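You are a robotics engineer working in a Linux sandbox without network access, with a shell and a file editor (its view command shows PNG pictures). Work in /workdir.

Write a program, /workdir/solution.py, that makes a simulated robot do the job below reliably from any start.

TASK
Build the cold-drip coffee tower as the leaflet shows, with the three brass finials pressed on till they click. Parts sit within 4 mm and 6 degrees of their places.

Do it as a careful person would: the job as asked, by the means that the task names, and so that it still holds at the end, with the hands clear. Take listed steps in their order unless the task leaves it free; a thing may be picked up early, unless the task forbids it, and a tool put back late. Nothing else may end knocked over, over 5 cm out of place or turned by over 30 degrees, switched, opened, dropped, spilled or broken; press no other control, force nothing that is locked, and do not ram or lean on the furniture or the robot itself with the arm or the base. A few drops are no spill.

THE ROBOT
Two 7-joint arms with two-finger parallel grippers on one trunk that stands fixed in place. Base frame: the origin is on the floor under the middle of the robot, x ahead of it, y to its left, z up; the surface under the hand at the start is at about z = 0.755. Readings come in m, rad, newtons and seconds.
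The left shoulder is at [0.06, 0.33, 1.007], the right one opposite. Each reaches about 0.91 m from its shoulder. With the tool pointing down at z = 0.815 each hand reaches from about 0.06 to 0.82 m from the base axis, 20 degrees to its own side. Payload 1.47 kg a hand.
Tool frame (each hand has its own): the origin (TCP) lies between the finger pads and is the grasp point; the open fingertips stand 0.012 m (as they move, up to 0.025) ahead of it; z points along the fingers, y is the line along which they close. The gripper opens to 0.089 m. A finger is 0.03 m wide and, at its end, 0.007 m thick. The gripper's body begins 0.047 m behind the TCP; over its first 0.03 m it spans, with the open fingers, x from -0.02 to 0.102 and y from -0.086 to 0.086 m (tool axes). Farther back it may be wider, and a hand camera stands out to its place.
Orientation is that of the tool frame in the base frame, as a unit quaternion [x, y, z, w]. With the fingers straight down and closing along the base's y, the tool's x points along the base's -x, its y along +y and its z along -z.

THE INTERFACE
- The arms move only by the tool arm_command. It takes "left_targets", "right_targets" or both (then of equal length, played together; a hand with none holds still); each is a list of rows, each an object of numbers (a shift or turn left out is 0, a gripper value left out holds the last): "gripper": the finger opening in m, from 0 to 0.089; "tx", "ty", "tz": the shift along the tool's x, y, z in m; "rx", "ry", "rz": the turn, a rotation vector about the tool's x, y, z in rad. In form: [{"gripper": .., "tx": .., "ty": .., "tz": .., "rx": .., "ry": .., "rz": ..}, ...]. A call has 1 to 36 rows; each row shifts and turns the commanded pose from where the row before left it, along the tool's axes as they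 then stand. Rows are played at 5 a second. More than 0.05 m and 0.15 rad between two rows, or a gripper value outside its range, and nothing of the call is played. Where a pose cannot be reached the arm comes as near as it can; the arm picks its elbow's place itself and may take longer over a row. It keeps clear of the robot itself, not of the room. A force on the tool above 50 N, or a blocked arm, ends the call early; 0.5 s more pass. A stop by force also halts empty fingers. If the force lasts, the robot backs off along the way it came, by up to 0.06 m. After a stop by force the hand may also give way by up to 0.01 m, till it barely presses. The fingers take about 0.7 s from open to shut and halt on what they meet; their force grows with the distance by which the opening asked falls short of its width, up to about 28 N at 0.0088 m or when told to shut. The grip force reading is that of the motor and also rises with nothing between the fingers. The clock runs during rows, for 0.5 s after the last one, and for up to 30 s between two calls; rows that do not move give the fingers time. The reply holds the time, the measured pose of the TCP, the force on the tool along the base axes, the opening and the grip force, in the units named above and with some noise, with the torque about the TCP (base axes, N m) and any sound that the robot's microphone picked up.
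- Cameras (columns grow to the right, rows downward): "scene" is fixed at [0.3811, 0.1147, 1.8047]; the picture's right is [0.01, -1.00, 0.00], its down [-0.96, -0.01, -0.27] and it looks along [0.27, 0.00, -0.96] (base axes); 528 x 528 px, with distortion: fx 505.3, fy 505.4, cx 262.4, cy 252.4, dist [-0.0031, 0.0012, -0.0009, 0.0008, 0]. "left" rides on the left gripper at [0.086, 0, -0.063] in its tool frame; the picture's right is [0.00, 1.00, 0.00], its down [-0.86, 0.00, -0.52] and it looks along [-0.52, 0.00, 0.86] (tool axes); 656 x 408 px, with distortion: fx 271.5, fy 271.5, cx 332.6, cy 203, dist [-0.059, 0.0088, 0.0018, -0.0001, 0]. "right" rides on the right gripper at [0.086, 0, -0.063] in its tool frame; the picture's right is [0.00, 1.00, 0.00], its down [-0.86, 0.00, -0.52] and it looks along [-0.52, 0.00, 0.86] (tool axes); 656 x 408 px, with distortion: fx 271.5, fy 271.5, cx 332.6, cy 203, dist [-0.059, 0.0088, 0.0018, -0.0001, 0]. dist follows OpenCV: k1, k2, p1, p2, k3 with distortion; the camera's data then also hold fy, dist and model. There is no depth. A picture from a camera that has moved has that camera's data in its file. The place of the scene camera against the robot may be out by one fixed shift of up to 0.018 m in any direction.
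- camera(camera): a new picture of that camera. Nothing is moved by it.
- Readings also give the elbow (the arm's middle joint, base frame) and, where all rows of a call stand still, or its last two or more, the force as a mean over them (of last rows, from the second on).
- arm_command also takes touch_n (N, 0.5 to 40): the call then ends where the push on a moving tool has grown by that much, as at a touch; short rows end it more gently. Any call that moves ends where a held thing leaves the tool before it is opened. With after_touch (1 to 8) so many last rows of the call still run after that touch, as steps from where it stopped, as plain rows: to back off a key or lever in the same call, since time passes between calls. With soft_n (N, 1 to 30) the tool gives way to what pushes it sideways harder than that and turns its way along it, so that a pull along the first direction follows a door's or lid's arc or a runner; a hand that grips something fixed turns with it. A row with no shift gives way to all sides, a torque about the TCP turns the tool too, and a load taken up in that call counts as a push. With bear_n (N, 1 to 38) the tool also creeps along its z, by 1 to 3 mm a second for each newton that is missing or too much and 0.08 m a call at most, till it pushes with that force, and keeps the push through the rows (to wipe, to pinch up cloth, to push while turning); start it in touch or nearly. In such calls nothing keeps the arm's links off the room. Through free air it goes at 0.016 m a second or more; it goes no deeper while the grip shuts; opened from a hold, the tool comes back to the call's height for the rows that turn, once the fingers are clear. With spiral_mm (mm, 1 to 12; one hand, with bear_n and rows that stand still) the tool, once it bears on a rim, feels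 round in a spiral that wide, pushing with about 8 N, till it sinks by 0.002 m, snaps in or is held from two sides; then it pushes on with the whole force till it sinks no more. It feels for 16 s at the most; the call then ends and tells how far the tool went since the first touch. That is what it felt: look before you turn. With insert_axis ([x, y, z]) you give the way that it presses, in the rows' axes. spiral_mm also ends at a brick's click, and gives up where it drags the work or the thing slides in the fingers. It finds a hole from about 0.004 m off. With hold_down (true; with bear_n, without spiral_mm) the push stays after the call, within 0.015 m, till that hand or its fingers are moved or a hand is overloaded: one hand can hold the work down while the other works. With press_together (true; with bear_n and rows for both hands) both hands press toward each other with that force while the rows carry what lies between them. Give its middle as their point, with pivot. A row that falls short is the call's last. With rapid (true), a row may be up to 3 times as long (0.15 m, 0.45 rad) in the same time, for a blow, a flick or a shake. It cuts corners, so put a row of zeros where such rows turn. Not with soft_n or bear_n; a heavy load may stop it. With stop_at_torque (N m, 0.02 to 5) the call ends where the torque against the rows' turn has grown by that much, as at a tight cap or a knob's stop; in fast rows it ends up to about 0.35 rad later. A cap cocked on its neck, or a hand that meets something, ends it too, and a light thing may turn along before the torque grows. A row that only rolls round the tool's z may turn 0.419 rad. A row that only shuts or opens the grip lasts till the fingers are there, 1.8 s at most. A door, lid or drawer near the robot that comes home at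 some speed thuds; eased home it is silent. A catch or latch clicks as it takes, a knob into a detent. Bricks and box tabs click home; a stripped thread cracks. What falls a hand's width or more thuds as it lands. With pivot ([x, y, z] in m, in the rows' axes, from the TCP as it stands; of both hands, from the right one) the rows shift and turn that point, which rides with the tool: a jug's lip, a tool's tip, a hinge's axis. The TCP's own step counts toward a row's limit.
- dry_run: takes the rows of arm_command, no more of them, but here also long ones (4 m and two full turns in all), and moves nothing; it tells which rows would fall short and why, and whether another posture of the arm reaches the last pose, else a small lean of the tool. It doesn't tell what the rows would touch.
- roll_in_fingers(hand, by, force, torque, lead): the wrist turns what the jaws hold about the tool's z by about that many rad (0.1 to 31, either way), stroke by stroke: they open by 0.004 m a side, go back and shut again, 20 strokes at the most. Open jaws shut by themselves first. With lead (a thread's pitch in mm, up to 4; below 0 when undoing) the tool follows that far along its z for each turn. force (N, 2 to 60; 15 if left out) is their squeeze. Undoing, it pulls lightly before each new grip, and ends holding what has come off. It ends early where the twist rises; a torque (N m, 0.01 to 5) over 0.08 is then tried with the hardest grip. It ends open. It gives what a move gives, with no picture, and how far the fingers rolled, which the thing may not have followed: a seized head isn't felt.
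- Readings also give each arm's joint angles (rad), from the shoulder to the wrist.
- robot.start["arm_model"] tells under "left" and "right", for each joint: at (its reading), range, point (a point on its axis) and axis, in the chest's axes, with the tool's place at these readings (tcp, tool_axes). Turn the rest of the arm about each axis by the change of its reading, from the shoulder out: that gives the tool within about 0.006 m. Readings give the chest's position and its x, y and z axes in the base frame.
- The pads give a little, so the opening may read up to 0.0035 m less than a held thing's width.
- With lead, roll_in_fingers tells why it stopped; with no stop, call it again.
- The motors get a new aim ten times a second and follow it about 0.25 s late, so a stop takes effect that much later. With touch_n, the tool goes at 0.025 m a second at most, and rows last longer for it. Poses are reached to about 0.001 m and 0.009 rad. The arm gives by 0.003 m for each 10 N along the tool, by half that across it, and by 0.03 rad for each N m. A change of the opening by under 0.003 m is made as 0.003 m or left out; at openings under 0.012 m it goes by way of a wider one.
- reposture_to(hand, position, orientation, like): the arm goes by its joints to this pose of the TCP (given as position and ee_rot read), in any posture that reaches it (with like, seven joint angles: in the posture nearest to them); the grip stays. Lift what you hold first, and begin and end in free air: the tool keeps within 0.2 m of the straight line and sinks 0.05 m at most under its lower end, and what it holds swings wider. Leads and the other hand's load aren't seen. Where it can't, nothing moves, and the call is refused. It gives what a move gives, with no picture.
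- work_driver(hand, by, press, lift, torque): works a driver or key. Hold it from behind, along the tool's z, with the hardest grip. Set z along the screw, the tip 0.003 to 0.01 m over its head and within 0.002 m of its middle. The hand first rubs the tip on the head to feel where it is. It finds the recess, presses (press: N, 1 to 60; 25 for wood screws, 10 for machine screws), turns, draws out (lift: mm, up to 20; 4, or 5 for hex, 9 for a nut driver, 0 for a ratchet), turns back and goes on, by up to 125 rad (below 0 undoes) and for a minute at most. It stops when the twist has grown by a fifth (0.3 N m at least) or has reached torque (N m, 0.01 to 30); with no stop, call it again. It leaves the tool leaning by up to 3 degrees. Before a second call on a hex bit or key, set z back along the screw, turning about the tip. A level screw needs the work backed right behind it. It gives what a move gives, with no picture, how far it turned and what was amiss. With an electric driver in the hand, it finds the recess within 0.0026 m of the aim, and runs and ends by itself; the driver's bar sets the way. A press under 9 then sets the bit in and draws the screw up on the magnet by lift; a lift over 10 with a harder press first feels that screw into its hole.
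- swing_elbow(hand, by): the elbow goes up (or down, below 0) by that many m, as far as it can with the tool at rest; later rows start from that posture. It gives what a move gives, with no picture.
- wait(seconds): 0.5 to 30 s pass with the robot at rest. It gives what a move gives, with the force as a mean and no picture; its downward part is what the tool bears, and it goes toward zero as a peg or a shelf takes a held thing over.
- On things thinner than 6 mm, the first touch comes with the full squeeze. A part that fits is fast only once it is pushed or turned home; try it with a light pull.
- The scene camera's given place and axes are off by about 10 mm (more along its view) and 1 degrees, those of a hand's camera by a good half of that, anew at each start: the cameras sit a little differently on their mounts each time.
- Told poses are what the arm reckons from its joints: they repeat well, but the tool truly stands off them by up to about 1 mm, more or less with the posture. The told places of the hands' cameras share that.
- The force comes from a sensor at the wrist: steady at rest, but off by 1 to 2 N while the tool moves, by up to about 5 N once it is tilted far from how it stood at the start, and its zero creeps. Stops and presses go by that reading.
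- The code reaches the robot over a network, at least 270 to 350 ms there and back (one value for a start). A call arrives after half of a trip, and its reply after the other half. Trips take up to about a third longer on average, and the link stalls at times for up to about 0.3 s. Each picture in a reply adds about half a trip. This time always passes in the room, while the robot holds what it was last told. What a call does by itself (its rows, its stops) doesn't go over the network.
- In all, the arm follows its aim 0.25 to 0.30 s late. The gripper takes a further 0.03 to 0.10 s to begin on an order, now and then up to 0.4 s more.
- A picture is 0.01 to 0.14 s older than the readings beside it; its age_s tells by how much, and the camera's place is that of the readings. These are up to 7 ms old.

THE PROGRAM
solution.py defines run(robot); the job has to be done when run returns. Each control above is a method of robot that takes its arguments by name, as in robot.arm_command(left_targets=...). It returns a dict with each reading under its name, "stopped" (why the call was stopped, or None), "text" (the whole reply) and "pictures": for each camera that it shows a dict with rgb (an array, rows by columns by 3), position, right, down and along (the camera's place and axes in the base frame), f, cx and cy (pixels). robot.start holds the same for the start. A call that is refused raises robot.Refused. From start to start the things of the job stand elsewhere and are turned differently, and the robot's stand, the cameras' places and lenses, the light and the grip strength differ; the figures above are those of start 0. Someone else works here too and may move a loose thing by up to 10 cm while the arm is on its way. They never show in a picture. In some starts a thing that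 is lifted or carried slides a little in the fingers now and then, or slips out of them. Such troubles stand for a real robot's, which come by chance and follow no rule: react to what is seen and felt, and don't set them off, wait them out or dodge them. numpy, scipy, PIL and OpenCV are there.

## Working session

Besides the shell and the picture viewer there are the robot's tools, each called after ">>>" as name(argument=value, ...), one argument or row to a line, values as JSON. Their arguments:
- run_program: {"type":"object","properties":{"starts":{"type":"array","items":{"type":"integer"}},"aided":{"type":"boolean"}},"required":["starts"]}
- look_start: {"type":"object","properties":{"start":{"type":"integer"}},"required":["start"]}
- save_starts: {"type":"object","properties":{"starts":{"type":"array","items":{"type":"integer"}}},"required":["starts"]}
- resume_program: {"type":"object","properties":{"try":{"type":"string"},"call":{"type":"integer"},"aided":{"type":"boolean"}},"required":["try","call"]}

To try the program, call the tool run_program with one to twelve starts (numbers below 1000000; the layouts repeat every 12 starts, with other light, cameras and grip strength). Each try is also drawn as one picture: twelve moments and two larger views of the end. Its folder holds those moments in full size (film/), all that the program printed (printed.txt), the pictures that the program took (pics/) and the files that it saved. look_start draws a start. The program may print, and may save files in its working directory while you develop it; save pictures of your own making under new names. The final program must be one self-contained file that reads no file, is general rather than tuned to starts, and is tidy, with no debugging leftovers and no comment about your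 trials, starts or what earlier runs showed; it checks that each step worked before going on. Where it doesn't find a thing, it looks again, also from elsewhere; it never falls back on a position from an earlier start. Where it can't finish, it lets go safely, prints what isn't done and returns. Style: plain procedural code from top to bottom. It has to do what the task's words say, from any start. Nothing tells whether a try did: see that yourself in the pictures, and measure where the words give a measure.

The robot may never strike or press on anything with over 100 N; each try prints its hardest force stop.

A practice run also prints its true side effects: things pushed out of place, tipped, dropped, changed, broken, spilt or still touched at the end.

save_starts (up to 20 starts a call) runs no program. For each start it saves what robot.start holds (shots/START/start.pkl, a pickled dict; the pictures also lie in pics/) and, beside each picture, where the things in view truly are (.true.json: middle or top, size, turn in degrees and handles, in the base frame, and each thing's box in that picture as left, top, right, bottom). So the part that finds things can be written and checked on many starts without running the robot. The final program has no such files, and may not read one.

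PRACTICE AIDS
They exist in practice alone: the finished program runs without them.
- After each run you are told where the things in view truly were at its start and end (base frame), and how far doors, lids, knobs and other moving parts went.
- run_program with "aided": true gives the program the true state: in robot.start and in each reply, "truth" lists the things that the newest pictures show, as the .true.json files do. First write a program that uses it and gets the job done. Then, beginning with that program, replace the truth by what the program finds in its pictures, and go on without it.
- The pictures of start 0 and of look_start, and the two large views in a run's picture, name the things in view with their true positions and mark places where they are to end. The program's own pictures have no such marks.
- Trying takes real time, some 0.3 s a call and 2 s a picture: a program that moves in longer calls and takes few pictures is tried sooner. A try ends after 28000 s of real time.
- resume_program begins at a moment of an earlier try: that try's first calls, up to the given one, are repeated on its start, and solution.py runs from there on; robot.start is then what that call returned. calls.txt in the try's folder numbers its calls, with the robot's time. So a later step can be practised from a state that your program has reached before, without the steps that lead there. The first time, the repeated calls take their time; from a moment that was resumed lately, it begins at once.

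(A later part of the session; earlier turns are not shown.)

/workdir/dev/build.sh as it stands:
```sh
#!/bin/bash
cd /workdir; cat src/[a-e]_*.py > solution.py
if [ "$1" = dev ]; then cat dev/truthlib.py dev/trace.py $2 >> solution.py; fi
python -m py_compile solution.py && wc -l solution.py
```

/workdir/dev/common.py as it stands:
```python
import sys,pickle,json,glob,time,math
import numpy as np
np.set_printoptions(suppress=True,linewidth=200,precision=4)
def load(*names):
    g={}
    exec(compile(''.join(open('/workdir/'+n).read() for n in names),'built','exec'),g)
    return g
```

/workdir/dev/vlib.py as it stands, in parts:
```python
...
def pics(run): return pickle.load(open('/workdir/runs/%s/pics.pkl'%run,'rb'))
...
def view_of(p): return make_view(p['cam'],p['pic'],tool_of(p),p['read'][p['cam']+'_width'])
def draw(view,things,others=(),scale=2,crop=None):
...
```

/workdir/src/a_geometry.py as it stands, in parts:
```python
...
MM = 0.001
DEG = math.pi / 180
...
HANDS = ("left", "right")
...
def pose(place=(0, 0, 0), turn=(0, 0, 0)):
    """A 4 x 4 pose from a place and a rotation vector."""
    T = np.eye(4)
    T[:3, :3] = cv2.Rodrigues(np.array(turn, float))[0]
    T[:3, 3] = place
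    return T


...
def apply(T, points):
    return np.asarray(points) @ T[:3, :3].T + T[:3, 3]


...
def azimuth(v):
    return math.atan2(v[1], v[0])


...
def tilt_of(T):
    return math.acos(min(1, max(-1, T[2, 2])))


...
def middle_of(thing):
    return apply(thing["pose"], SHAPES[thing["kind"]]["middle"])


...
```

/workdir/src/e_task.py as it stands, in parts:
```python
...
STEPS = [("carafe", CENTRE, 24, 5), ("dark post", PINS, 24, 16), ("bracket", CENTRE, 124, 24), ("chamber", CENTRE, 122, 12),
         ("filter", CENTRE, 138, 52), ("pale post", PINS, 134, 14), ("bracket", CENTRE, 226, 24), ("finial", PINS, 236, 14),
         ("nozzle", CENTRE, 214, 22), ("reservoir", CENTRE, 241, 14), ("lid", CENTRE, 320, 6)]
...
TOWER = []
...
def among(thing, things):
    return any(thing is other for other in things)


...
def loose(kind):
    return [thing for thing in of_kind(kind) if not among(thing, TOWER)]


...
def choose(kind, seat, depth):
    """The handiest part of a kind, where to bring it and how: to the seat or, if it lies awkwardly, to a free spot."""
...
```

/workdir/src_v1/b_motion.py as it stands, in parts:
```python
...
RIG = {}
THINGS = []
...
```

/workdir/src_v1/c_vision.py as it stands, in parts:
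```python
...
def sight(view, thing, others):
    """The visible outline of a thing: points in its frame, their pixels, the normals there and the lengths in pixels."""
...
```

```bash
cd /workdir; cat dev/trace.py dev/drops.py dev/mock2.py dev/vlib.py dev/s5.py dev/s3.py dev/truthlib.py; ls runs; ls /tmp/ev_*
```

```text
# ======== development logging
import pickle, time, traceback, builtins
LOG, PICS, BRIEF, DEV = [], [], [""], {"truth": None, "tag": "", "t0": time.time()}
np.set_printoptions(suppress=True, linewidth=220, precision=4)


def note(*a, brief=False):
    line = "%6.1f " % RIG["now"]["time"] + " ".join(str(x) for x in a)
    LOG.append(line)
    if brief:
        BRIEF.append(line)


def mm(v):
    return np.round(np.asarray(v) * 1000, 1)


def versus(part):
    if not DEV["truth"]:
        return ""
    c = [t for t in world_from_truth(DEV["truth"]) if t["kind"] == part["kind"]]
    if not c:
        return "no truth"
    t = min(c, key=lambda t: np.linalg.norm(t["centre"] - middle_of(part)))
    d = middle_of(part) - (t["centre"] if t["tilt"] > 8 else middle_of(t))
    if np.linalg.norm(d) > .04 and part["kind"] == "finial":
        return "no truth"
    yaw = " yaw %.1f" % (nearest_turn(azimuth(part["pose"][:3, 0]) - azimuth(t["pose"][:3, 0]), 0, THIRDS[1]) / DEG) if part["kind"] in ("base", "bracket") else ""
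    return "err %s tilt %.1f/%s%s" % (mm(d), tilt_of(part["pose"]) / DEG, t["tilt"], yaw)


def wrapped(name):
    def deco(f):
        inner = globals()[name]
        globals()[name] = lambda *a, **k: f(inner, *a, **k)
    return deco


@wrapped("order")
def _(inner, control, **k):
    r = inner(control, **k)
    hand = k.get("hand") or ("left" if "left_targets" in k else "right")
    now = RIG["now"]
    rows = k.get(hand + "_targets", ())
    sag = arm_posture(hand, tool(hand))[5] - reading(hand, "elbow")
    note("   ", control[:7], hand[0], len(rows) or np.round(k.get("by", 0), 3), mm(tool(hand)[:3, 3]), np.round(stance_of(tool(hand))[3:] / DEG, 1), "F", reading(hand, "contact_force"), "w", mm(reading(hand, "width")),
         reading(hand, "finger_force"), "q", reading(hand, "joint angles").round(1), "sag", mm(sag).round(), now.get("heard") or "", (now.get("stopped") or "")[:90], "" if r or now.get("stopped") else "REFUSED")
    if "short" in now.get("text", "") or "reach" in now.get("text", ""):
        note("!! text", [l for l in now["text"].splitlines() if "short" in l or "reach" in l][0][:200], brief=True)
    if now.get("heard") and now["heard"] != "snap" or now.get("stopped") and "touch_n" not in k:
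        note("!!", DEV["tag"], now.get("heard"), (now.get("stopped") or "")[:80], brief=True)
    return r


def look(hand):
    r = RIG["robot"].camera(camera=hand)
    DEV["truth"] = r.get("truth")
    if r.get("heard"):
        note("!! heard in camera call", r["heard"], brief=True)
    PICS.append(dict(tag="%d %s" % (len(PICS), DEV["tag"]), cam=hand, pic=r["pictures"][hand], truth=r.get("truth"), things=[dict(t) for t in THINGS],
                     tower=[among(t, TOWER) for t in THINGS], mount=RIG[hand]["mount"], read={k: v for k, v in RIG["now"].items() if k not in ("pictures", "text", "truth")}))
    note("  pic", len(PICS) - 1)
    return make_view(hand, r["pictures"][hand], tool(hand), float(reading(hand, "width")))


@wrapped("survey")
def _(inner):
    DEV["tag"] = "survey"
    r = inner()
    DEV["truth"] = RIG["robot"].start.get("truth")
    for t in THINGS:
        if "agreement" in t:
            note("  ", t["kind"], mm(t["pose"][:3, 3]), "%.2f" % t["agreement"], "tilt %.0f yaw %.0f" % (tilt_of(t["pose"]) / DEG, azimuth(t["pose"][:3, 0]) / DEG), versus(t))
    note("survey", r, "pics", len(PICS), "lacking", lacking(SETTING + PARTS + ["holder"]), "real %.0f s" % (time.time() - DEV["t0"]), brief=True)
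    return r


@wrapped("recognise")
def _(inner, views, wanted, *a):
    n, t0 = len(THINGS), time.time()
    inner(views, wanted, *a)
    note("recognise", len(wanted), "%.0f s" % (time.time() - t0), [(t["kind"], mm(middle_of(t)).round().tolist(), round(tilt_of(t["pose"]) / DEG), round(t["agreement"], 2)) for t in THINGS[n:]] if len(wanted) < 4 else "",
         brief=DEV["tag"] != "survey")


@wrapped("choose")
def _(inner, kind, seat, depth):
    t0 = time.time()
    r = inner(kind, seat, depth)
    DEV["tag"] = "%s#%d" % (kind, len(TOWER))
    if r:
        part, goal, p = r
        note("==", DEV["tag"], p["hand"], "open", mm(p["opening"]), "pick", mm(p["pick"][:3]).round(), np.round(p["pick"][3:] / DEG), "place", mm(p["place"][:3]).round(), np.round(p["place"][3:] / DEG),
             "seat" if goal is seat else "SPOT", "%.1f s" % (time.time() - t0), brief=fallen(part))
    else:
        note("!! no plan", DEV["tag"], brief=True)
    return r


@wrapped("relocate")
def _(inner, part, view, reach, least):
    before = part["pose"]
    r = inner(part, view, reach, least)
    note("  relocate", r, "a %.2f" % agreement(part, [view], THINGS), "moved", mm(part["pose"][:3, 3] - before[:3, 3]), versus(part))
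    if not r:
        note("!!", DEV["tag"], "not there, a %.2f" % agreement(part, [view], THINGS), versus(part), brief=True)
    return r


@wrapped("measure_grip")
def _(inner, hand, part, view):
    before = tool(hand) @ part["grip"]
    inner(hand, part, view)
    d = part["pose"][:3, 3] - before[:3, 3]
    note("  grip", DEV["tag"], "a %.2f" % agreement(part, [view], THINGS), "slid", mm(d), versus(part), brief=np.linalg.norm(d) > .006)


@wrapped("measure_tower")
def _(inner, view, seat):
    before = seat["pose"]
    r = inner(view, seat)
    m, s = np.sum([outline_match([view], thing, THINGS) for thing in TOWER], axis=0)[:, 0]
    note("  tower", r, "a %.2f" % (m / s), "seat moved", mm(seat["pose"][:3, 3] - before[:3, 3]), versus(TOWER[0]), brief=not r)
    return r


@wrapped("lower")
def _(inner, hand, part, seat, heading, depth):
    n = len(PICS)
    r = inner(hand, part, seat, heading, depth)
    note("  lower", DEV["tag"], r, "tries", len(PICS) - n, "foot-seat", mm((tool(hand) @ part["grip"] - seat["pose"])[:3, 3]), brief=not r or len(PICS) - n > 1)
    return r


@wrapped("sits")
def _(inner, hand, part, seat, depth):
    n, keep = len(PICS), []
    global agreement
    plain = agreement
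    def spy(thing, views, others):
        a = plain(thing, views, others)
        keep.append("a %.2f off %s tilt %.1f" % (a, mm((thing["pose"] - seat["pose"])[:3, 3]), tilt_of(thing["pose"]) / DEG))
        return a
    agreement = spy
    r = inner(hand, part, seat, depth)
    agreement = plain
    note("  sits", DEV["tag"], r, keep, versus(part), brief=not r or len(PICS) - n > 1)
    return r


@wrapped("press_home")
def _(inner, finial):
    n = len(LOG)
    r = inner(finial)
    note("  press", r, "calls", len(LOG) - n, brief=not r)
    return r


def run(robot, inner=run):
    try:
        inner(robot)
    except Exception:
        BRIEF.append(traceback.format_exc()[-900:])
    finally:
        pickle.dump(PICS, open("pics.pkl", "wb"))
        open("log.txt", "w").write("\n".join(LOG) + "\n")
        open("brief.txt", "w").write("\n".join(BRIEF) + "\n")
        print("" if len(BRIEF[-1]) < 400 else BRIEF[-1])
        print("real %.0f s" % (time.time() - DEV["t0"]))


# ======== practice: let parts fall on the way
DROP = {"done": set(), "row": None, "rng": None, "first": 0}


@wrapped("travel")
def _(inner, hand, goal, opening=None, load=None):
    if DROP["rng"] is None:
        DROP["rng"] = np.random.default_rng(int(RIG["robot"].start["pictures"]["left"]["rgb"].sum()))
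        DROP["first"] = DROP["rng"].choice([0, 5, 11])
    if load is not None and len(TOWER) not in DROP["done"]:
        DROP["done"].add(len(TOWER))
        if len(TOWER) > DROP["first"] and DROP["rng"].random() < 0.7:
            DROP["row"] = DROP["rng"].random()
    return inner(hand, goal, opening, load)


@wrapped("play")
def _(inner, hand, rows, **k):
    if DROP["row"] is None:
        return inner(hand, rows, **k)
    share, DROP["row"] = DROP["row"], None
    at = int(1 + share ** 2 * max(1, len(rows) - 9))
    rows = [dict(row) for row in rows[:at + 2]]
    rows[at]["gripper"] = float(reading(hand, "width")) + 0.005
    inner(hand, rows)
    note("DROP", DEV["tag"], "row", at, mm(tool(hand)[:3, 3]).round(), brief=True)
    return False
import sys; sys.path.insert(0,'/workdir/dev')
from common import *
from scipy.spatial.transform import Rotation as Rot
import os
os.makedirs('/tmp/mock',exist_ok=True)
g=load('solution.py')
class R:
    Refused=ValueError
    def __init__(s,n):
        s.start=pickle.load(open(f'/workdir/shots/{n}/start.pkl','rb')); s.start['truth']=json.load(open(f'/workdir/shots/{n}/pics/000_scene.true.json'))['things']
        s.r={k:v for k,v in s.start.items() if k not in('arm_model',)}; s.r['text']=''; s.r['stopped']=None
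    def reposture_to(s,hand,position,orientation,like):
        s.r[hand+'_position']=position; s.r[hand+'_ee_rot']=orientation; s.r[hand+'_joint angles']=like; return s.r
    def swing_elbow(s,hand,by): return s.r
    def arm_command(s,left_targets=None,right_targets=None,**k):
        h='left' if left_targets else 'right'; rows=left_targets or right_targets
        p=np.array(s.r[h+'_position']); Q=Rot.from_quat(s.r[h+'_ee_rot'])
        assert len(rows)<=36
        for r in rows:
            t=[r.get(k,0) for k in('tx','ty','tz')]; w=[r.get(k,0) for k in('rx','ry','rz')]
            assert np.linalg.norm(t)<=.05 and np.linalg.norm(w)<=.15,(t,w)
            p=p+Q.apply(t); Q=Q*Rot.from_rotvec(w); s.r['time']+=.2
            if 'gripper' in r: s.r[h+'_width']=r['gripper']+.009*(len(rows)==2); s.r[h+'_finger_force']=20
        s.r['time']+=.8
        s.r['stopped']='touch' if k.get('touch_n') in(3,4) and len(rows)<36 else None
        s.r['heard']='snap' if len(rows)==4 and abs(rows[0].get('tz',0))<.002 else None
        if s.r['stopped']: p=p+[0,0,.01 if k['touch_n']==4 else .006]
        s.r[h+'_position']=p; s.r[h+'_ee_rot']=Q.as_quat(); s.r[h+'_elbow']=g['arm_posture'](h,g['pose'](p,Q.as_rotvec()))[5]; return s.r
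    def camera(s,camera): return s.start
n=int(sys.argv[1]); r=R(n); os.chdir('/tmp/mock')
def survey():
    g['tour']()
    run=[x for x in sorted(glob.glob('/tmp/sv_*.pkl')) if int(x.split('start')[1][:-4])%12==n][0]
    T=pickle.load(open(run,'rb'))[0]; b=[t for t in T if t['kind']=='base'][0]['pose'][:3,3]
    T+=[{'kind':'leaflet','pose':g['pose'](b+[.135,0,0])}]+[{'kind':'tray','pose':g['pose'](b+[-.025,y,0])} for y in(-.3,.3)]
    for k in g['lacking'].__call__(g['PARTS']) if g['THINGS'].extend(T) is None else (): T2={'kind':k,'pose':g['pose']((b[0]+.03+.04*(k=='pale post'),b[1]+.43-.05*(k=='pale post'),.76))}; g['THINGS'].append(T2)
    g['TOWER'][:]=g['of_kind']('base'); return True
g['survey']=survey
g['relocate']=lambda *a:True
g['measure_grip']=lambda *a:None
g['measure_tower']=lambda *a:True
def sits(hand,part,seat,depth): part['pose']=seat['pose']; return True
g['sits']=sits
t=time.time(); g['run'](r); print(time.time()-t, r.r['time'])
print('\n'.join(l for l in g['LOG'] if '==' in l))
import sys; sys.path.insert(0,'/workdir/dev')
from common import *
import cv2, os
from view import sheet
from scipy.spatial.transform import Rotation as Rot
G=load('src/a_geometry.py','src/b_motion.py','src/c_vision.py','src/d_find.py','src/e_task.py','dev/truthlib.py')
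globals().update({k:v for k,v in G.items() if not k.startswith('__')})
RUNS=sorted(os.path.basename(r) for r in glob.glob('/workdir/runs/00[567]*'))
def pics(run): return pickle.load(open('/workdir/runs/%s/pics.pkl'%run,'rb'))
def tool_of(p):
    h=p['cam']; return pose(p['read'][h+'_position'],Rot.from_quat(p['read'][h+'_ee_rot']).as_rotvec())
def told(pic):
    T=np.eye(4); T[:3,:3]=np.array([pic['right'],pic['down'],pic['along']]).T; T[:3,3]=pic['position']
    U,_,V=np.linalg.svd(T[:3,:3]); T[:3,:3]=U@V
    return T
def nominal(P,h):
    p=[p for p in P if p['cam']==h][0]; return inverse(tool_of(p))@told(p['pic'])
def view_of(p): return make_view(p['cam'],p['pic'],tool_of(p),p['read'][p['cam']+'_width'])
def draw(view,things,others=(),scale=2,crop=None):
    im=cv2.resize((255*(view['rgb']/255.)**0.8).astype(np.uint8),None,fx=scale,fy=scale,interpolation=cv2.INTER_CUBIC)
    allp=[]
    for t in things:
        px=sight(view,t,others)[1]; allp.append(px)
        for u in (px+.5)*scale-.5: cv2.circle(im,tuple(int(round(v*16)) for v in u),12,(0,255,0),-1,cv2.LINE_AA,4)
    if crop and len(np.vstack(allp)):
        a=np.vstack(allp); c=((a.min(0)+a.max(0))/2*scale).astype(int)
        im=np.pad(im,((crop,crop),(crop,crop),(0,0)))[c[1]+crop//2:c[1]+crop//2+crop,c[0]+crop//2:c[0]+crop//2+crop]
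    return im
def twist(A,B):
    D=inverse(A)@B; return np.r_[D[:3,3]*1000,turn_between(A,B)/DEG]
NOM=pose((0.086,0,-0.063)); NOM[:3,:3]=[[0,-.8556,-.5177],[1,0,0],[0,-.5177,.8556]]
NOM[:3,:3]=Rot.from_matrix(NOM[:3,:3]).as_matrix()
def scene_at(p, W0=None):
    "true things in this picture, upright only"
    return [t for t in world_from_truth(p['truth']) if t['tilt']<=1]
def plane(view,o,u,v,ur,vr,ppm=4,step=10):
    a=np.arange(ur[0],ur[1],1/ppm); b=np.arange(vr[1],vr[0],-1/ppm)
    pts=np.array(o)+(a[None,:,None]*np.array(u)+b[:,None,None]*np.array(v))/1000
    uv=pixels_of(view,apply(inverse(camera(view)),pts)).astype(np.float32)
    im=cv2.remap(view['rgb'],uv,None,cv2.INTER_CUBIC); g=im.copy()
    for t in range(-500,500,step):
        X=int((t-ur[0])*ppm); Y=int((vr[1]-t)*ppm)
        cv2.line(g,(X,0),(X,im.shape[0]),(0,200,0),1); cv2.line(g,(0,Y),(im.shape[1],Y),(0,200,0),1)
    im=cv2.addWeighted(im,.75,g,.25,0)
    for t in range(-500,500,2*step):
        cv2.putText(im,str(t),(int((t-ur[0])*ppm)+2,im.shape[0]-4),0,.4,(0,0,255),1); cv2.putText(im,str(t),(2,int((vr[1]-t)*ppm)-2),0,.4,(0,0,255),1)
    return im
"every local seek of the given runs, offline"
from vlib import *
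import re
sel=[int(a) for a in sys.argv[1:] if a.isdigit()]
for run in [a for a in sys.argv[1:] if not a.isdigit()]:
    P=pics(run); log=open('/workdir/runs/%s/log.txt'%run).read().splitlines()
    times=[]; armed=False
    for l in log:
        if 'DROP' in l or 'left the tool' in l or 'not there' in l: armed=True
        elif 'recognise' in l and armed: times.append(float(l.split()[0])); armed=False
    for when in times:
        if len(sel) and int(when) not in sel: continue
        k=max(i for i,p in enumerate(P) if p['read']['time']<=when+.06); S=[p for p in P[k-2:k+1] if p['cam']==P[k]['cam']]
        for h in HANDS: RIG[h]={'mount':[q for q in P if q['cam']==h][-1]['mount']}
        THINGS[:]=S[-1]['things']; V=[view_of(p) for p in S]; want=lacking(PARTS)
        if not want: continue
        place=np.mean([apply(camera(v),[0,0,(camera(v)[2,3]-TABLE)/-camera(v)[2,2]]) for v in V],axis=0); place[2]=TABLE
        n=len(THINGS); t0=time.time(); out=[]
        for kind in set(want):
            C=[c for c in standing_candidates(kind,V,place+AROUND,4)+fallen_candidates(kind,V,place+AROUND,5) if not any(collides(c,o) for o in THINGS)]
            W=[t for p in S for t in world_from_truth(p['truth']) if t['kind']==kind]
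            C.sort(key=lambda c:-c['agreement'])
            for c in C[:1]+[c for c in C if np.linalg.norm(middle_of(c)-middle_of(C[0]))>.02 or c['pose'][:3,2]@C[0]['pose'][:3,2]<.9][:1]:
                t=min(W,key=lambda t:np.linalg.norm(t['centre']-middle_of(c))) if W else None
                out.append('%.2f tilt %.0f/%s err %s'%(c['agreement'],tilt_of(c['pose'])/DEG,t and t['tilt'],t and np.round((middle_of(c)-t['centre'])*1000)))
            if C: pickle.dump((THINGS+C[:1],P[k]['tower']),open('/tmp/ev_%s_%d.pkl'%(run[9:],when),'wb'))
        print(run[4:],when,want,'%.0fs'%(time.time()-t0),' | '.join(out),flush=True)
"survey offline, then the best false candidates of each kind"
from vlib import *
run=sys.argv[1]; P=pics(run); S=[p for p in P if 'survey' in p['tag']]
for h in HANDS: RIG[h]={'mount':nominal(P,h)}
V=[view_of(q) for q in S]; tours=[V[:10],V[10:]]
G['tour']=lambda back=0: (print('tour',back),tours.pop(0))[1]
t0=time.time(); inner=G['recognise']
def rec(views,wanted,*a):
    inner(views,wanted,*a); print('  rec',len(wanted),a[2],'left',lacking(SETTING+PARTS+['holder']) if len(wanted)!=4 else '','%.0f s'%(time.time()-t0))
G['recognise']=rec
print(run,survey())
pickle.dump((THINGS,{h:RIG[h]['mount'] for h in HANDS}),open('/tmp/sw_%s.pkl'%run,'wb'))
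V=V[:10]
ring=np.array([0.007*level(a) for a in np.arange(8)*math.pi/4]+[0.014*level(a+.4) for a in np.arange(8)*math.pi/4])
def base(t):
    m,s=outline_match(V,t,THINGS,ring); return np.median(m/s)
print('true',[(t['kind'][:6],round(t['agreement'],2),round(agreement(t,V,THINGS),2),round(base(t),2)) for t in THINGS if 'agreement' in t])
if len(sys.argv)>2:
  for kind in dict.fromkeys(PARTS):
    for lying in (False,True):
        if lying and kind not in FALLEN: continue
        c=[t for t in candidates(kind,V,*WORKTOP,lying,5) if not any(collides(t,o) for o in THINGS)]
        print('false',kind,lying,[(np.round(middle_of(t)*1000)[:2].tolist(),round(t['agreement'],2),round(base(t),2)) for t in sorted(c,key=lambda t:-t['agreement'])[:2]])


NAMES = {"tower base": "base", "dark post": "dark post", "pale post": "pale post", "tower bracket": "bracket", "amber carafe": "carafe",
         "coffee chamber": "chamber", "ceramic filter": "filter", "drip nozzle": "nozzle", "water reservoir": "reservoir",
         "reservoir lid": "lid", "brass finial": "finial"}


def from_truth(t):
    kind = NAMES[t["name"]]
    c = np.array(t["centre"], float)
    yaw = (t["yaw"] + 90) * DEG
    T = pose((c[0], c[1], t["foot_top_z"][0]), yaw * UP)
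    if kind == "bracket":
        T[:3, 3] -= 0.01625 * level(yaw)
    return {"kind": kind, "pose": T, "tilt": t["tilt"], "centre": c}


def world_from_truth(truth):
    things = [from_truth(t) for t in truth if t["name"] in NAMES]
    return things


def full_world(truth):
    things = world_from_truth(truth)
    chamber = [t for t in things if t["kind"] == "chamber"][0]["pose"][:3, 3]
    base = [t for t in things if t["kind"] == "base"][0]["pose"][:3, 3]
    filt = [t for t in things if t["kind"] == "filter"][0]["pose"][:3, 3]
    lid = [t for t in things if t["kind"] == "lid"][0]["pose"][:3, 3]
    fin = [t for t in things if t["kind"] == "finial"][0]["pose"][:3, 3]
    row = unit(lid - filt)
    things += [{"kind": "finial", "pose": pose(fin + row * 0.05 * k), "tilt": 0} for k in (1, 2)]
    things.append({"kind": "holder", "pose": pose((lid + filt) / 2)})
    things.append({"kind": "leaflet", "pose": pose((base[0] + 0.135, base[1], TABLE))})
    return things
002_start1
003_start2
004_start2
005_start2
006_start0
006_start1
006_start4
006_start5
007_start10
007_start11
007_start14
007_start15
007_start16
007_start22
007_start25
007_start3
007_start6
007_start7
007_start8
007_start9
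008_start0
008_start10
008_start25
008_start3
009_start100
009_start101
009_start102
009_start103
009_start104
009_start105
/tmp/ev_100_550.pkl
/tmp/ev_100_677.pkl
/tmp/ev_101_242.pkl
/tmp/ev_101_328.pkl
/tmp/ev_101_468.pkl
/tmp/ev_101_469.pkl
/tmp/ev_102_1075.pkl
/tmp/ev_102_806.pkl
/tmp/ev_104_325.pkl
/tmp/ev_105_1198.pkl
/tmp/ev_105_186.pkl
/tmp/ev_105_385.pkl
/tmp/ev_105_707.pkl
/tmp/ev_105_857.pkl
```

```bash
cd /workdir; dev/build.sh dev; export OMP_NUM_THREADS=1; cd dev; (timeout 500 python mock2.py 3 > /tmp/m3.txt 2>&1 &) ; timeout 560 python s3.py 008_start25 2>&1 | tail -12; cat /tmp/m3.txt
```

```text
1510 solution.py
tour 0
  rec 4 0.38 left  34 s
  rec 18 0.5 left ['chamber', 'reservoir', 'holder'] 77 s
  rec 0 0.38 left ['chamber', 'reservoir', 'holder'] 79 s
  rec 3 0.43 left ['reservoir'] 84 s
tour 0.05
  rec 0 0.38 left ['reservoir'] 86 s
  rec 1 0.38 left [] 98 s
008_start25 True
true [('leafle', 0.75, 0.77, np.float64(0.25)), ('base', 0.71, 0.75, np.float64(0.29)), ('tray', 0.53, 0.6, np.float64(0.31)), ('tray', 0.51, 0.51, np.float64(0.26)), ('dark p', 0.76, 0.79, np.float64(0.17)), ('dark p', 0.73, 0.77, np.float64(0.18)), ('finial', 0.7, 0.77, np.float64(0.09)), ('dark p', 0.66, 0.71, np.float64(0.17)), ('pale p', 0.64, 0.66, np.float64(0.16)), ('pale p', 0.64, 0.69, np.float64(0.17)), ('finial', 0.66, 0.74, np.float64(0.1)), ('carafe', 0.62, 0.66, np.float64(0.22)), ('finial', 0.63, 0.73, np.float64(0.09)), ('lid', 0.64, 0.72, np.float64(0.21)), ('bracke', 0.54, 0.6, np.float64(0.17)), ('bracke', 0.55, 0.6, np.float64(0.19)), ('pale p', 0.55, 0.6, np.float64(0.19)), ('filter', 0.53, 0.63, np.float64(0.12)), ('nozzle', 0.55, 0.59, np.float64(0.2)), ('holder', 0.49, 0.5, np.float64(0.18)), ('chambe', 0.47, 0.46, np.float64(0.17)), ('reserv', 0.42,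 0.42, np.float64(0.21))]
The tower is built and its three finials have clicked.

real 67 s
66.97695708274841 503.99999999998664
  35.6 == carafe#1 right open 76.0 pick [ 659. -249.  808.] [-32.  12.] place [609. -31. 828.] [19. 12.] seat 0.5 s
  57.8 == dark post#2 left open 42.0 pick [617. 177. 856.] [25. 18.] place [672. -25. 874.] [-20.  18.] seat 0.4 s
  85.2 == dark post#3 left open 42.0 pick [628. 268. 855.] [-26.  12.] place [582. -87. 874.] [-79.  12.] seat 0.7 s
 109.4 == dark post#4 left open 42.0 pick [640. 372. 855.] [-6. 12.] place [572.  24. 874.] [-31.  12.] seat 0.1 s
 133.6 == bracket#5 left open 40.0 pick [500. 374. 789.] [-67.  24.] place [584.   7. 909.] [-56.  24.] seat 0.4 s
 158.4 == chamber#6 right open 72.0 pick [ 659. -339.  814.] [-41.  12.] place [609. -31. 931.] [29. 12.] seat 0.4 s
 186.0 == filter#7 right open 32.6 pick [ 522. -251.  840.] [-51.  30.] place [606. -30. 971.] [-1. 30.] seat 2.9 s
 212.0 == pale post#8 left open 42.0 pick [662. 133. 848.] [-68.  24.] place [671. -23. 977.] [-30.  24.] seat 0.4 s
 239.2 == pale post#9 left open 42.0 pick [672. 220. 848.] [-50.  18.] place [580. -87. 976.] [-39.  18.] seat 0.2 s
 263.4 == pale post#10 left open 42.0 pick [683. 315. 847.] [-1. 12.] place [572.  24. 976.] [-31.  12.] seat 0.1 s
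 288.0 == bracket#11 left open 40.0 pick [563. 234. 790.] [-126.   24.] place [ 584.    7. 1011.] [-56.  24.] seat 0.2 s
 313.8 == finial#12 right open 39.0 pick [ 581. -298.  792.] [64. 24.] place [ 672.  -27. 1022.] [26. 24.] seat 4.5 s
 351.2 == finial#13 right open 39.0 pick [ 581. -346.  789.] [58.  6.] place [ 580.  -90. 1019.] [25.  6.] seat 6.1 s
 384.8 == finial#14 right open 39.0 pick [ 580. -391.  790.] [-67.  12.] place [ 570.   21. 1021.] [24. 12.] seat 2.8 s
 420.4 == nozzle#15 right open 46.4 pick [ 496. -278.  797.] [ 54. -24.] place [ 608.  -37. 1024.] [69. 41.] seat 1.4 s
 445.6 == reservoir#16 right open 76.0 pick [ 659. -428.  822.] [-59.  18.] place [ 608.  -32. 1058.] [29. 18.] seat 0.3 s
 472.6 == lid#17 right open 36.0 pick [ 524. -433.  801.] [-73.  24.] place [ 609.  -32. 1117.] [29. 24.] seat 0.3 s
```

```bash
cd /workdir; ls runs/009_start100; cat runs/009_start10*/brief.txt | cut -c1-200 | head -230
```

```text
brief.txt
calls.txt
film
film.png
log.txt
pics
pics.pkl
printed.txt
solution.py

  48.7 survey True pics 10 lacking [] real 282 s
 213.7   grip bracket#5 a 0.39 slid [-0.4  0.5 -7.9] err [-0.8  0.1 -0.9] tilt 0.2/4 yaw -0.2
 447.4 DROP finial#12 row 1 [ 580. -198.  905.]
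 447.4   lower finial#12 False tries 0 foot-seat [-108.  -249.8 -118.1]
 461.1 recognise 1 1 s [('finial', [583.0, -195.0, 773.0], 0, 0.77)]
 536.9 !! finial#13 thud 
 536.9 DROP finial#13 row 8 [ 588. -131. 1026.]
 536.9   lower finial#13 False tries 0 foot-seat [  -6.3 -118.3    5.5]
 550.3 recognise 1 0 s [('finial', [694.0, -179.0, 766.0], 88, 0.56)]
 603.6 == finial#14 right open 28.0 pick [ 684. -189.  786.] [-137.  -24.] place [ 570.  113. 1019.] [-31.  64.] seat 42.4 s
 658.6 !! finial#14 thud 
 658.6 DROP finial#14 row 12 [ 561.  -65. 1016.]
 658.6   lower finial#14 False tries 0 foot-seat [ -25.7 -159.6   -8.8]
 677.7 recognise 1 1 s [('finial', [583.0, -61.0, 764.0], 88, 0.57)]
 677.7 !! no plan finial#14
 721.1 recognise 1 2 s [('finial', [583.0, -61.0, 762.0], 86, 0.61)]
 721.1 !! no plan finial#14
 764.2 recognise 1 1 s [('finial', [583.0, -62.0, 762.0], 86, 0.61)]
 764.2 !! no plan finial#14
 807.5 recognise 1 2 s [('finial', [583.0, -61.0, 764.0], 87, 0.58)]
 807.5 !! no plan finial#14
 850.7 recognise 1 1 s [('finial', [583.0, -62.0, 762.0], 87, 0.62)]
 850.7 !! no plan finial#14
 894.1 recognise 1 2 s [('finial', [583.0, -62.0, 762.0], 86, 0.61)]
 894.1 !! no plan finial#14
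 937.6 recognise 1 1 s [('finial', [584.0, -62.0, 762.0], 86, 0.63)]
 937.6 !! no plan finial#14
 980.8 recognise 1 2 s [('finial', [584.0, -62.0, 762.0], 86, 0.62)]

  48.9 survey True pics 10 lacking [] real 297 s
 125.7 !! dark post#2 thud 
 125.7 DROP dark post#2 row 6 [652.  64. 957.]
 125.7   lower dark post#2 False tries 0 foot-seat [-15.   92.1  82. ]
 142.5 recognise 1 12 s [('dark post', [649.0, 100.0, 817.0], 0, 0.74)]
 228.6 !! dark post#4 thud stopped in row 20 (left hand): the held thing left the tool; the commanded pose 
 228.6   lower dark post#4 False tries 0 foot-seat [-51.6  80.4  81.6]
 242.7 recognise 1 14 s [('dark post', [415.0, 8.0, 767.0], 90, 0.69)]
 242.7 == dark post#4 left open 42.0 pick [387.  -5. 786.] [-156.  -24.] place [552. -88. 871.] [41. 66.] seat 0.5 s
 313.6 DROP bracket#5 row 2 [568. 272. 936.]
 313.6   lower bracket#5 False tries 0 foot-seat [-62.4 256.8  26.5]
 328.6 recognise 1 1 s [('bracket', [546.0, 241.0, 765.0], 0, 0.62)]
 381.3 DROP chamber#6 row 1 [ 658. -288.  939.]
 381.3   lower chamber#6 False tries 0 foot-seat [  54.4 -266.1    7.6]
 394.7 recognise 1 11 s [('chamber', [663.0, -289.0, 794.0], 0, 0.66)]
 453.9 !! filter#7 thud 
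 453.9 DROP filter#7 row 12 [ 563. -113. 1045.]
 453.9   lower filter#7 False tries 0 foot-seat [-35.4 -90.2  73.4]
 468.5 recognise 1 9 s []
 518.0 recognise 1 64 s []
 588.6 recognise 1 173 s [('filter', [536.0, -134.0, 788.0], 0, 0.4)]
 645.9 recognise 1 8 s []
 692.4 recognise 1 107 s [('filter', [680.0, -391.0, 771.0], 102, 0.53)]
 692.4 !! no plan filter#7
 730.8 recognise 1 10 s []
 777.7 recognise 1 83 s []
 848.4 recognise 1 163 s [('filter', [537.0, -133.0, 788.0], 0, 0.4)]
 904.3 recognise 1 12 s []
 951.8 recognise 1 79 s []
1022.5 recognise 1 192 s [('filter', [680.0, -391.0, 771.0], 103, 0.46)]
1022.5 == filter#7 right open 32.6 pick [ 639. -392.  786.] [-178.  -24.] place [527. 241. 839.] [-10.  64.] SPOT 10.8 s
1059.7 !! filter#7 not there, a 0.06 err [ 146.1 -263.7  -21.9] tilt 102.9/21
1077.2 recognise 1 9 s []
1125.4 recognise 1 89 s []
1196.0 recognise 1 146 s [('filter', [537.0, -133.0, 788.0], 0, 0.41)]
1253.5 recognise 1 7 s []
1299.6 recognise 1 71 s []
1370.2 recognise 1 155 s [('filter', [537.0, -133.0, 788.0], 0, 0.41)]
1427.5 recognise 1 9 s []
1475.6 recognise 1 59 s []
1546.1 recognise 1 136 s [('filter', [537.0, -134.0, 788.0], 0, 0.4)]
1603.4 recognise 1 12 s []
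1650.6 recognise 1 67 s [('filter', [681.0, -392.0, 772.0], 102, 0.46)]

 122.2 survey True pics 20 lacking [] real 362 s
 419.3 !! pale post#10 not there, a 0.29 err [-1.1  0.5  0. ] tilt 0.0/0
 433.9 recognise 1 0 s [('pale post', [726.0, 476.0, 818.0], 0, 0.56)]
 598.5 DROP finial#13 row 1 [ 627. -253.  892.]
 598.5   lower finial#13 False tries 0 foot-seat [   0.3 -419.8 -130.8]
 613.5 recognise 1 1 s [('finial', [630.0, -256.0, 773.0], 0, 0.71)]
 703.9 DROP finial#14 row 1 [ 631. -211.  905.]
 703.9   lower finial#14 False tries 0 foot-seat [  25.2 -261.1 -118. ]
 718.4 recognise 1 3 s [('finial', [633.0, -208.0, 773.0], 0, 0.74)]
 792.3 !! nozzle#15 thud 
 792.3 DROP nozzle#15 row 4 [ 532. -364. 1023.]
 792.3   lower nozzle#15 False tries 0 foot-seat [-115.3 -469.4   -1.7]
 806.9 recognise 1 2 s [('nozzle', [496.0, -390.0, 775.0], 114, 0.54)]
 806.9 == nozzle#15 right open 46.4 pick [ 471. -402.  783.] [-155.  -12.] place [ 709. -189.  805.] [-36.  36.] SPOT 5.3 s
 864.3 recognise 1 2 s [('nozzle', [696.0, -163.0, 777.0], 41, 0.62)]
 864.3 == nozzle#15 right open 46.4 pick [ 713. -157.  802.] [19. 18.] place [ 647.  103. 1020.] [-14.  59.] seat 2.9 s
 890.4 !! text right hand out of reach, approached as far as the arm can: row 14 (row 14: joint 1 at its end (1 is at the shoulder); short by 0.005 m and 0.017 rad)
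 891.6 !! text right hand out of reach, approached as far as the arm can: row 1
 894.1 !! text right hand out of reach, approached as far as the arm can: row 1 (row 1: joint 1 at its end (1 is at the shoulder); short by 0.019 m and 0.07 rad)
 895.3 !! text right hand out of reach, approached as far as the arm can: row 1
 897.7 !! text right hand out of reach, approached as far as the arm can: row 1 (row 1: joint 1 at its end (1 is at the shoulder); short by 0.019 m and 0.07 rad)
 898.9 !! text right hand out of reach, approached as far as the arm can: row 1
 901.3 !! text right hand out of reach, approached as far as the arm can: row 1 (row 1: joint 1 at its end (1 is at the shoulder); short by 0.019 m and 0.07 rad)
 902.5 !! text right hand out of reach, approached as far as the arm can: row 1
 905.0 !! text right hand out of reach, approached as far as the arm can: row 1 (row 1: joint 1 at its end (1 is at the shoulder); short by 0.019 m and 0.07 rad)
 906.3 !! text right hand out of reach, approached as far as the arm can: row 1
 908.8 !! text right hand out of reach, approached as far as the arm can: row 1 (row 1: joint 1 at its end (1 is at the shoulder); short by 0.019 m and 0.07 rad)
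 910.0 !! text right hand out of reach, approached as far as the arm can: row 1
 911.4   lower nozzle#15 False tries 0 foot-seat [  4.  -35.8  47.5]
 956.5 == nozzle#15 right open 46.4 pick [ 713. -157.  802.] [19. 18.] place [ 647.  103. 1020.] [-14.  59.] seat 6.0 s
1061.2 !! lid#17 thud 
1061.2 DROP lid#17 row 14 [ 606.  -94. 1140.]
1061.2   lower lid#17 False tries 0 foot-seat [ -38.7 -197.1   22.2]
1075.8 recognise 1 8 s []
1119.4 recognise 1 72 s []
1191.5 recognise 1 181 s []
1191.5 !! no plan lid#17
1247.0 recognise 1 9 s []
1291.4 recognise 1 80 s []
1363.3 recognise 1 138 s []
1363.3 !! no plan lid#17
1411.6 recognise 1 6 s []
1455.1 recognise 1 62 s []
1526.8 recognise 1 141 s []
1526.8 !! no plan lid#17
1575.5 recognise 1 6 s []
1618.3 recognise 1 52 s []
1690.2 recognise 1 119 s []
1690.2 !! no plan lid#17
1738.9 recognise 1 8 s []
1783.1 recognise 1 55 s []
1854.9 recognise 1 112 s []
1854.9 !! no plan lid#17
1903.5 recognise 1 6 s []
1945.8 recognise 1 51 s []
2017.8 recognise 1 104 s []
2017.8 !! no plan lid#17
2066.1 recognise 1 5 s []
2108.6 recognise 1 51 s []
2180.5 recognise 1 106 s []
2180.5 !! no plan lid#17
2229.3 recognise 1 6 s []
2271.7 recognise 1 50 s []
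2343.4 recognise 1 104 s []

  48.7 survey True pics 10 lacking [] real 268 s
 447.5 DROP finial#12 row 1 [ 589. -303.  904.]
 447.5   lower finial#12 False tries 0 foot-seat [ -62.1 -283.3 -118.3]
 461.4 recognise 1 1 s [('finial', [592.0, -297.0, 773.0], 0, 0.74)]
 592.9 DROP finial#14 row 2 [ 588. -394.  940.]
 592.9   lower finial#14 False tries 0 foot-seat [  40.4 -420.9  -80.2]
 606.8 recognise 1 1 s [('finial', [590.0, -398.0, 773.0], 0, 0.7)]

 119.7 survey True pics 20 lacking [] real 368 s
 312.6 !! chamber#6 thud 
 312.6 DROP chamber#6 row 8 [606. -10. 962.]
 312.6   lower chamber#6 False tries 0 foot-seat [  30.4 -103.4   28.4]
 325.9 recognise 1 8 s []
 378.6 recognise 1 79 s []
 448.8 recognise 1 153 s []
 448.8 !! no plan chamber#6
 488.9 recognise 1 7 s []
 540.9 recognise 1 126 s []
 611.4 recognise 1 222 s []
 611.4 !! no plan chamber#6
 651.6 recognise 1 14 s []
 701.6 recognise 1 87 s []
 771.8 recognise 1 200 s []
 771.8 !! no plan chamber#6
 812.0 recognise 1 19 s []
 866.5 recognise 1 104 s []
 936.6 recognise 1 215 s [('chamber', [867.0, -595.0, 784.0], 91, 0.38)]
 936.6 == chamber#6 right open 72.0 pick [ 846. -604.  794.] [24. 60.] place [592. -98. 819.] [-36. -26.] SPOT 22.5 s
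 970.9 !! chamber#6 not there, a 0.05 err [ 231.5 -575.9   -5.1] tilt 91.1/51
 988.4 recognise 1 7 s []
1040.4 recognise 1 100 s []
1110.5 recognise 1 141 s []
1110.5 !! no plan chamber#6
1150.7 recognise 1 7 s []
1201.0 recognise 1 113 s []
1271.1 recognise 1 143 s []
1271.1 !! no plan chamber#6
1311.3 recognise 1 7 s []
1363.5 recognise 1 95 s []
1433.6 recognise 1 157 s []
1433.6 !! no plan chamber#6
1473.8 recognise 1 8 s []
1523.2 recognise 1 76 s []
1593.5 recognise 1 143 s []

  48.8 survey True pics 10 lacking [] real 297 s
  95.9 DROP carafe#1 row 1 [652. -70. 884.]
  95.9   lower carafe#1 False tries 0 foot-seat [  42.3 -157.6   54.5]
 110.3 recognise 1 17 s [('carafe', [662.0, -99.0, 802.0], 0, 0.73)]
 171.9 DROP dark post#2 row 1 [646. 256. 909.]
 171.9   lower dark post#2 False tries 0 foot-seat [-28.2 163.7  34.2]
 186.1 recognise 1 13 s [('dark post', [668.0, 262.0, 771.0], 91, 0.61)]
 247.0 !! dark post#3 thud 
 247.0 DROP dark post#3 row 3 [626. 446. 980.]
 247.0   lower dark post#3 False tries 0 foot-seat [ 47.5 415.4 106.2]
 261.1 recognise 1 12 s [('dark post', [631.0, 496.0, 822.0], 0, 0.64)]
 301.8 == dark post#4 left open 31.0 pick [680. 237. 788.] [-63. -12.] place [574. 161. 869.] [-90.  79.] seat 7.8 s
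 333.6 recognise 1 13 s [('dark post', [668.0, 264.0, 774.0], 89, 0.66)]
 333.6 == dark post#4 left open 31.0 pick [680. 237. 791.] [-65. -18.] place [574. 160. 871.] [-90.  71.] seat 9.0 s
 370.9 DROP dark post#4 row 4 [630. 205. 861.]
 370.9   lower dark post#4 False tries 0 foot-seat [ 41.4 116.    8.9]
 385.7 recognise 4 13 s 
 451.8 recognise 1 11 s [('pale post', [681.0, 471.0, 818.0], 0, 0.65)]
 451.8 == dark post#4 left open 42.0 pick [666. 195. 785.] [-66. -18.] place [574. 162. 871.] [-90.  72.] seat 1.2 s
 525.2   lower dark post#4 True tries 6 foot-seat [ 1.2 -0.8 -1.6]
 545.9 DROP bracket#5 row 1 [570. 374. 904.]
 545.9   lower bracket#5 False tries 0 foot-seat [-61.7 246.8  -5.3]
 561.0 recognise 2 1 s [('bracket', [552.0, 340.0, 765.0], 0, 0.55), ('bracket', [514.0, 464.0, 765.0], 0, 0.56)]
 615.6 !! chamber#6 thud 
 615.6 DROP chamber#6 row 5 [ 643. -106.  969.]
 615.6   lower chamber#6 False tries 0 foot-seat [  35.5 -194.5   35.3]
 628.8 recognise 1 22 s [('chamber', [651.0, -146.0, 794.0], 0, 0.62)]
 693.3 !! filter#7 thud 
 693.3 DROP filter#7 row 7 [ 564.   -7. 1046.]
 693.3   lower filter#7 False tries 0 foot-seat [-42.  -96.2  74.3]
 707.5 recognise 1 8 s [('filter', [519.0, -111.0, 772.0], 103, 0.62)]
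 707.5 == filter#7 left open 32.6 pick [ 507. -146.  785.] [-109.   -6.] place [ 520. -118.  835.] [36. 82.] SPOT 4.9 s
 777.4 recognise 1 22 s [('filter', [520.0, -118.0, 793.0], 0, 0.77)]
 842.1 !! pale post#8 thud 
 842.1 DROP pale post#8 row 4 [677. 188. 996.]
 842.1   lower pale post#8 False tries 0 foot-seat [ 4.4 95.8 19.3]
 857.5 recognise 1 6 s []
 899.6 recognise 1 12 s []
 948.5 recognise 1 28 s []
1010.9 DROP pale post#9 row 1 [678. 470. 972.]
1010.9   lower pale post#9 False tries 0 foot-seat [ 98.9 439.7  -4.5]
1024.8 recognise 2 1 s [('pale post', [681.0, 471.0, 818.0], 0, 0.72)]
1066.3 recognise 1 14 s []
1114.5 recognise 1 27 s [('pale post', [720.0, 154.0, 771.0], 91, 0.46)]
1160.3 == pale post#10 left open 42.0 pick [733. 170. 785.] [51.  0.] place [582. 156. 967.] [-120.   91.] seat 9.4 s
1177.5 !! pale post#10 not there, a 0.25 err [ 17.9  18.1 -14.4] tilt 91.0/70
```

```bash
cd /workdir/dev; export OMP_NUM_THREADS=1; cat > p3.py <<'EOF'
"plans for recorded awkward poses"
from vlib import *
def seat_for(tower):
    k=len(tower)-1; n=0
    for kind,places,h,depth in STEPS:
        offs=sorted([np.array([*p,h])*MM for p in places],key=lambda o:-apply(tower[0]['pose'],o)[0])
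        for o in offs:
            if n==k: return kind,{'pose':tower[0]['pose']@pose(o),'on tower':True},depth*MM
            n+=1
if __name__=='__main__':
  for f in sys.argv[1:]:
    T,flags=pickle.load(open(f,'rb')); THINGS[:]=T; TOWER[:]=[t for t,fl in zip(T,flags) if fl]; TOWER.sort(key=lambda t:t['kind']!='base')
    part=T[-1]; kind,seat,depth=seat_for(TOWER)
    THINGS[:]=[t for t in THINGS if t is part or not among(t,loose(part['kind']))]
    t0=time.time(); r=choose(kind,seat,depth)
    print(f[8:-4],kind,'at',np.round((middle_of(part)-TOWER[0]['pose'][:3,3])*1000),'tilt %.0f az %.0f'%(tilt_of(part['pose'])/DEG,azimuth(part['pose'][:3,2])/DEG),end=' -> ')
    if r:
        _,goal,p=r; print(p['hand'],p.get('hold'),np.round(p['opening']*1000),np.round(p['pick'][3:]/DEG),np.round(p['place'][3:]/DEG),'seat' if goal is seat else 'spot %.0f'%(tilt_of(goal['pose'])/DEG),'%.0f s'%(time.time()-t0),flush=True)
    else: print('none','%.0f s'%(time.time()-t0),flush=True)
EOF
python p3.py /tmp/ev_*.pkl
```

```text
100_550 finial at [  70. -228.   12.] tilt 85 az -136 -> right None 28.0 [-136.  -24.] [-39.  61.] seat 22 s
100_677 finial at [ -41. -111.   10.] tilt 90 az 69 -> none 30 s
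101_242 dark post at [-189.   30.   12.] tilt 89 az -156 -> left None 42.0 [-156.  -24.] [41. 65.] seat 0 s
101_328 bracket at [-58. 264.  10.] tilt 0 az 0 -> left None 40.0 [-124.   24.] [-65.  24.] seat 0 s
101_468 filter at [ -68. -101.   40.] tilt 21 az 90 -> right None 33.0 [90. 24.] [-21.  45.] seat 8 s
101_469 filter at [ -68. -101.   40.] tilt 21 az 90 -> right None 33.0 [90. 24.] [-21.  45.] seat 7 s
102_1075 lid at [ -74. -273.   33.] tilt 76 az 78 -> right None 36.0 [ 78. -24.] [66. 52.] seat 0 s
102_806 nozzle at [-153. -492.   21.] tilt 114 az -152 -> right None 46.0 [28. 24.] [ 22. -24.] spot 66 3 s
104_325 chamber at [  53. -110.   34.] tilt 51 az 73 -> right None 72.0 [73. 24.] [119.  75.] seat 1 s
105_1198 pale post at [87. 45. 29.] tilt 70 az -137 -> none 17 s
105_186 dark post at [ 57. 174.  19.] tilt 86 az -64 -> left None 42.0 [-64. -18.] [-101.   68.] seat 6 s
105_385 dark post at [ 45. 134.  16.] tilt 98 az -65 -> left None 42.0 [-65. -18.] [-90.  80.] seat 1 s
105_707 filter at [ -91. -199.   19.] tilt 104 az -109 -> left None 33.0 [-109.    0.] [26. 89.] spot 15 4 s
105_857 pale post at [86. 45. 28.] tilt 71 az -137 -> none 16 s
```

```bash
cd /workdir/dev; cat > v13.py <<'EOF'
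from vlib import *
ims=[]
for run,when in (('009_start100',677),('009_start101',468),('009_start102',1075),('009_start104',325),('009_start105',857),('009_start105',1198)):
    P=pics(run); k=max(i for i,p in enumerate(P) if p['read']['time']<=when+1)
    T,_=pickle.load(open('/tmp/ev_%s_%d.pkl'%(run[9:],when),'rb'))
    for h in HANDS: RIG[h]={'mount':[q for q in P if q['cam']==h][-1]['mount']}
    best=max(P[k-2:k+1],key=lambda p:len(sight(view_of(p),T[-1],T)[0]))
    ims.append(draw(view_of(best),[T[-1]],T,scale=2,crop=420))
cv2.imwrite('/workdir/v/ev.png',np.vstack([np.hstack(ims[:3]),np.hstack(ims[3:])])[:,:,::-1])
EOF
OMP_NUM_THREADS=1 python v13.py
```

```text
(no output)
```

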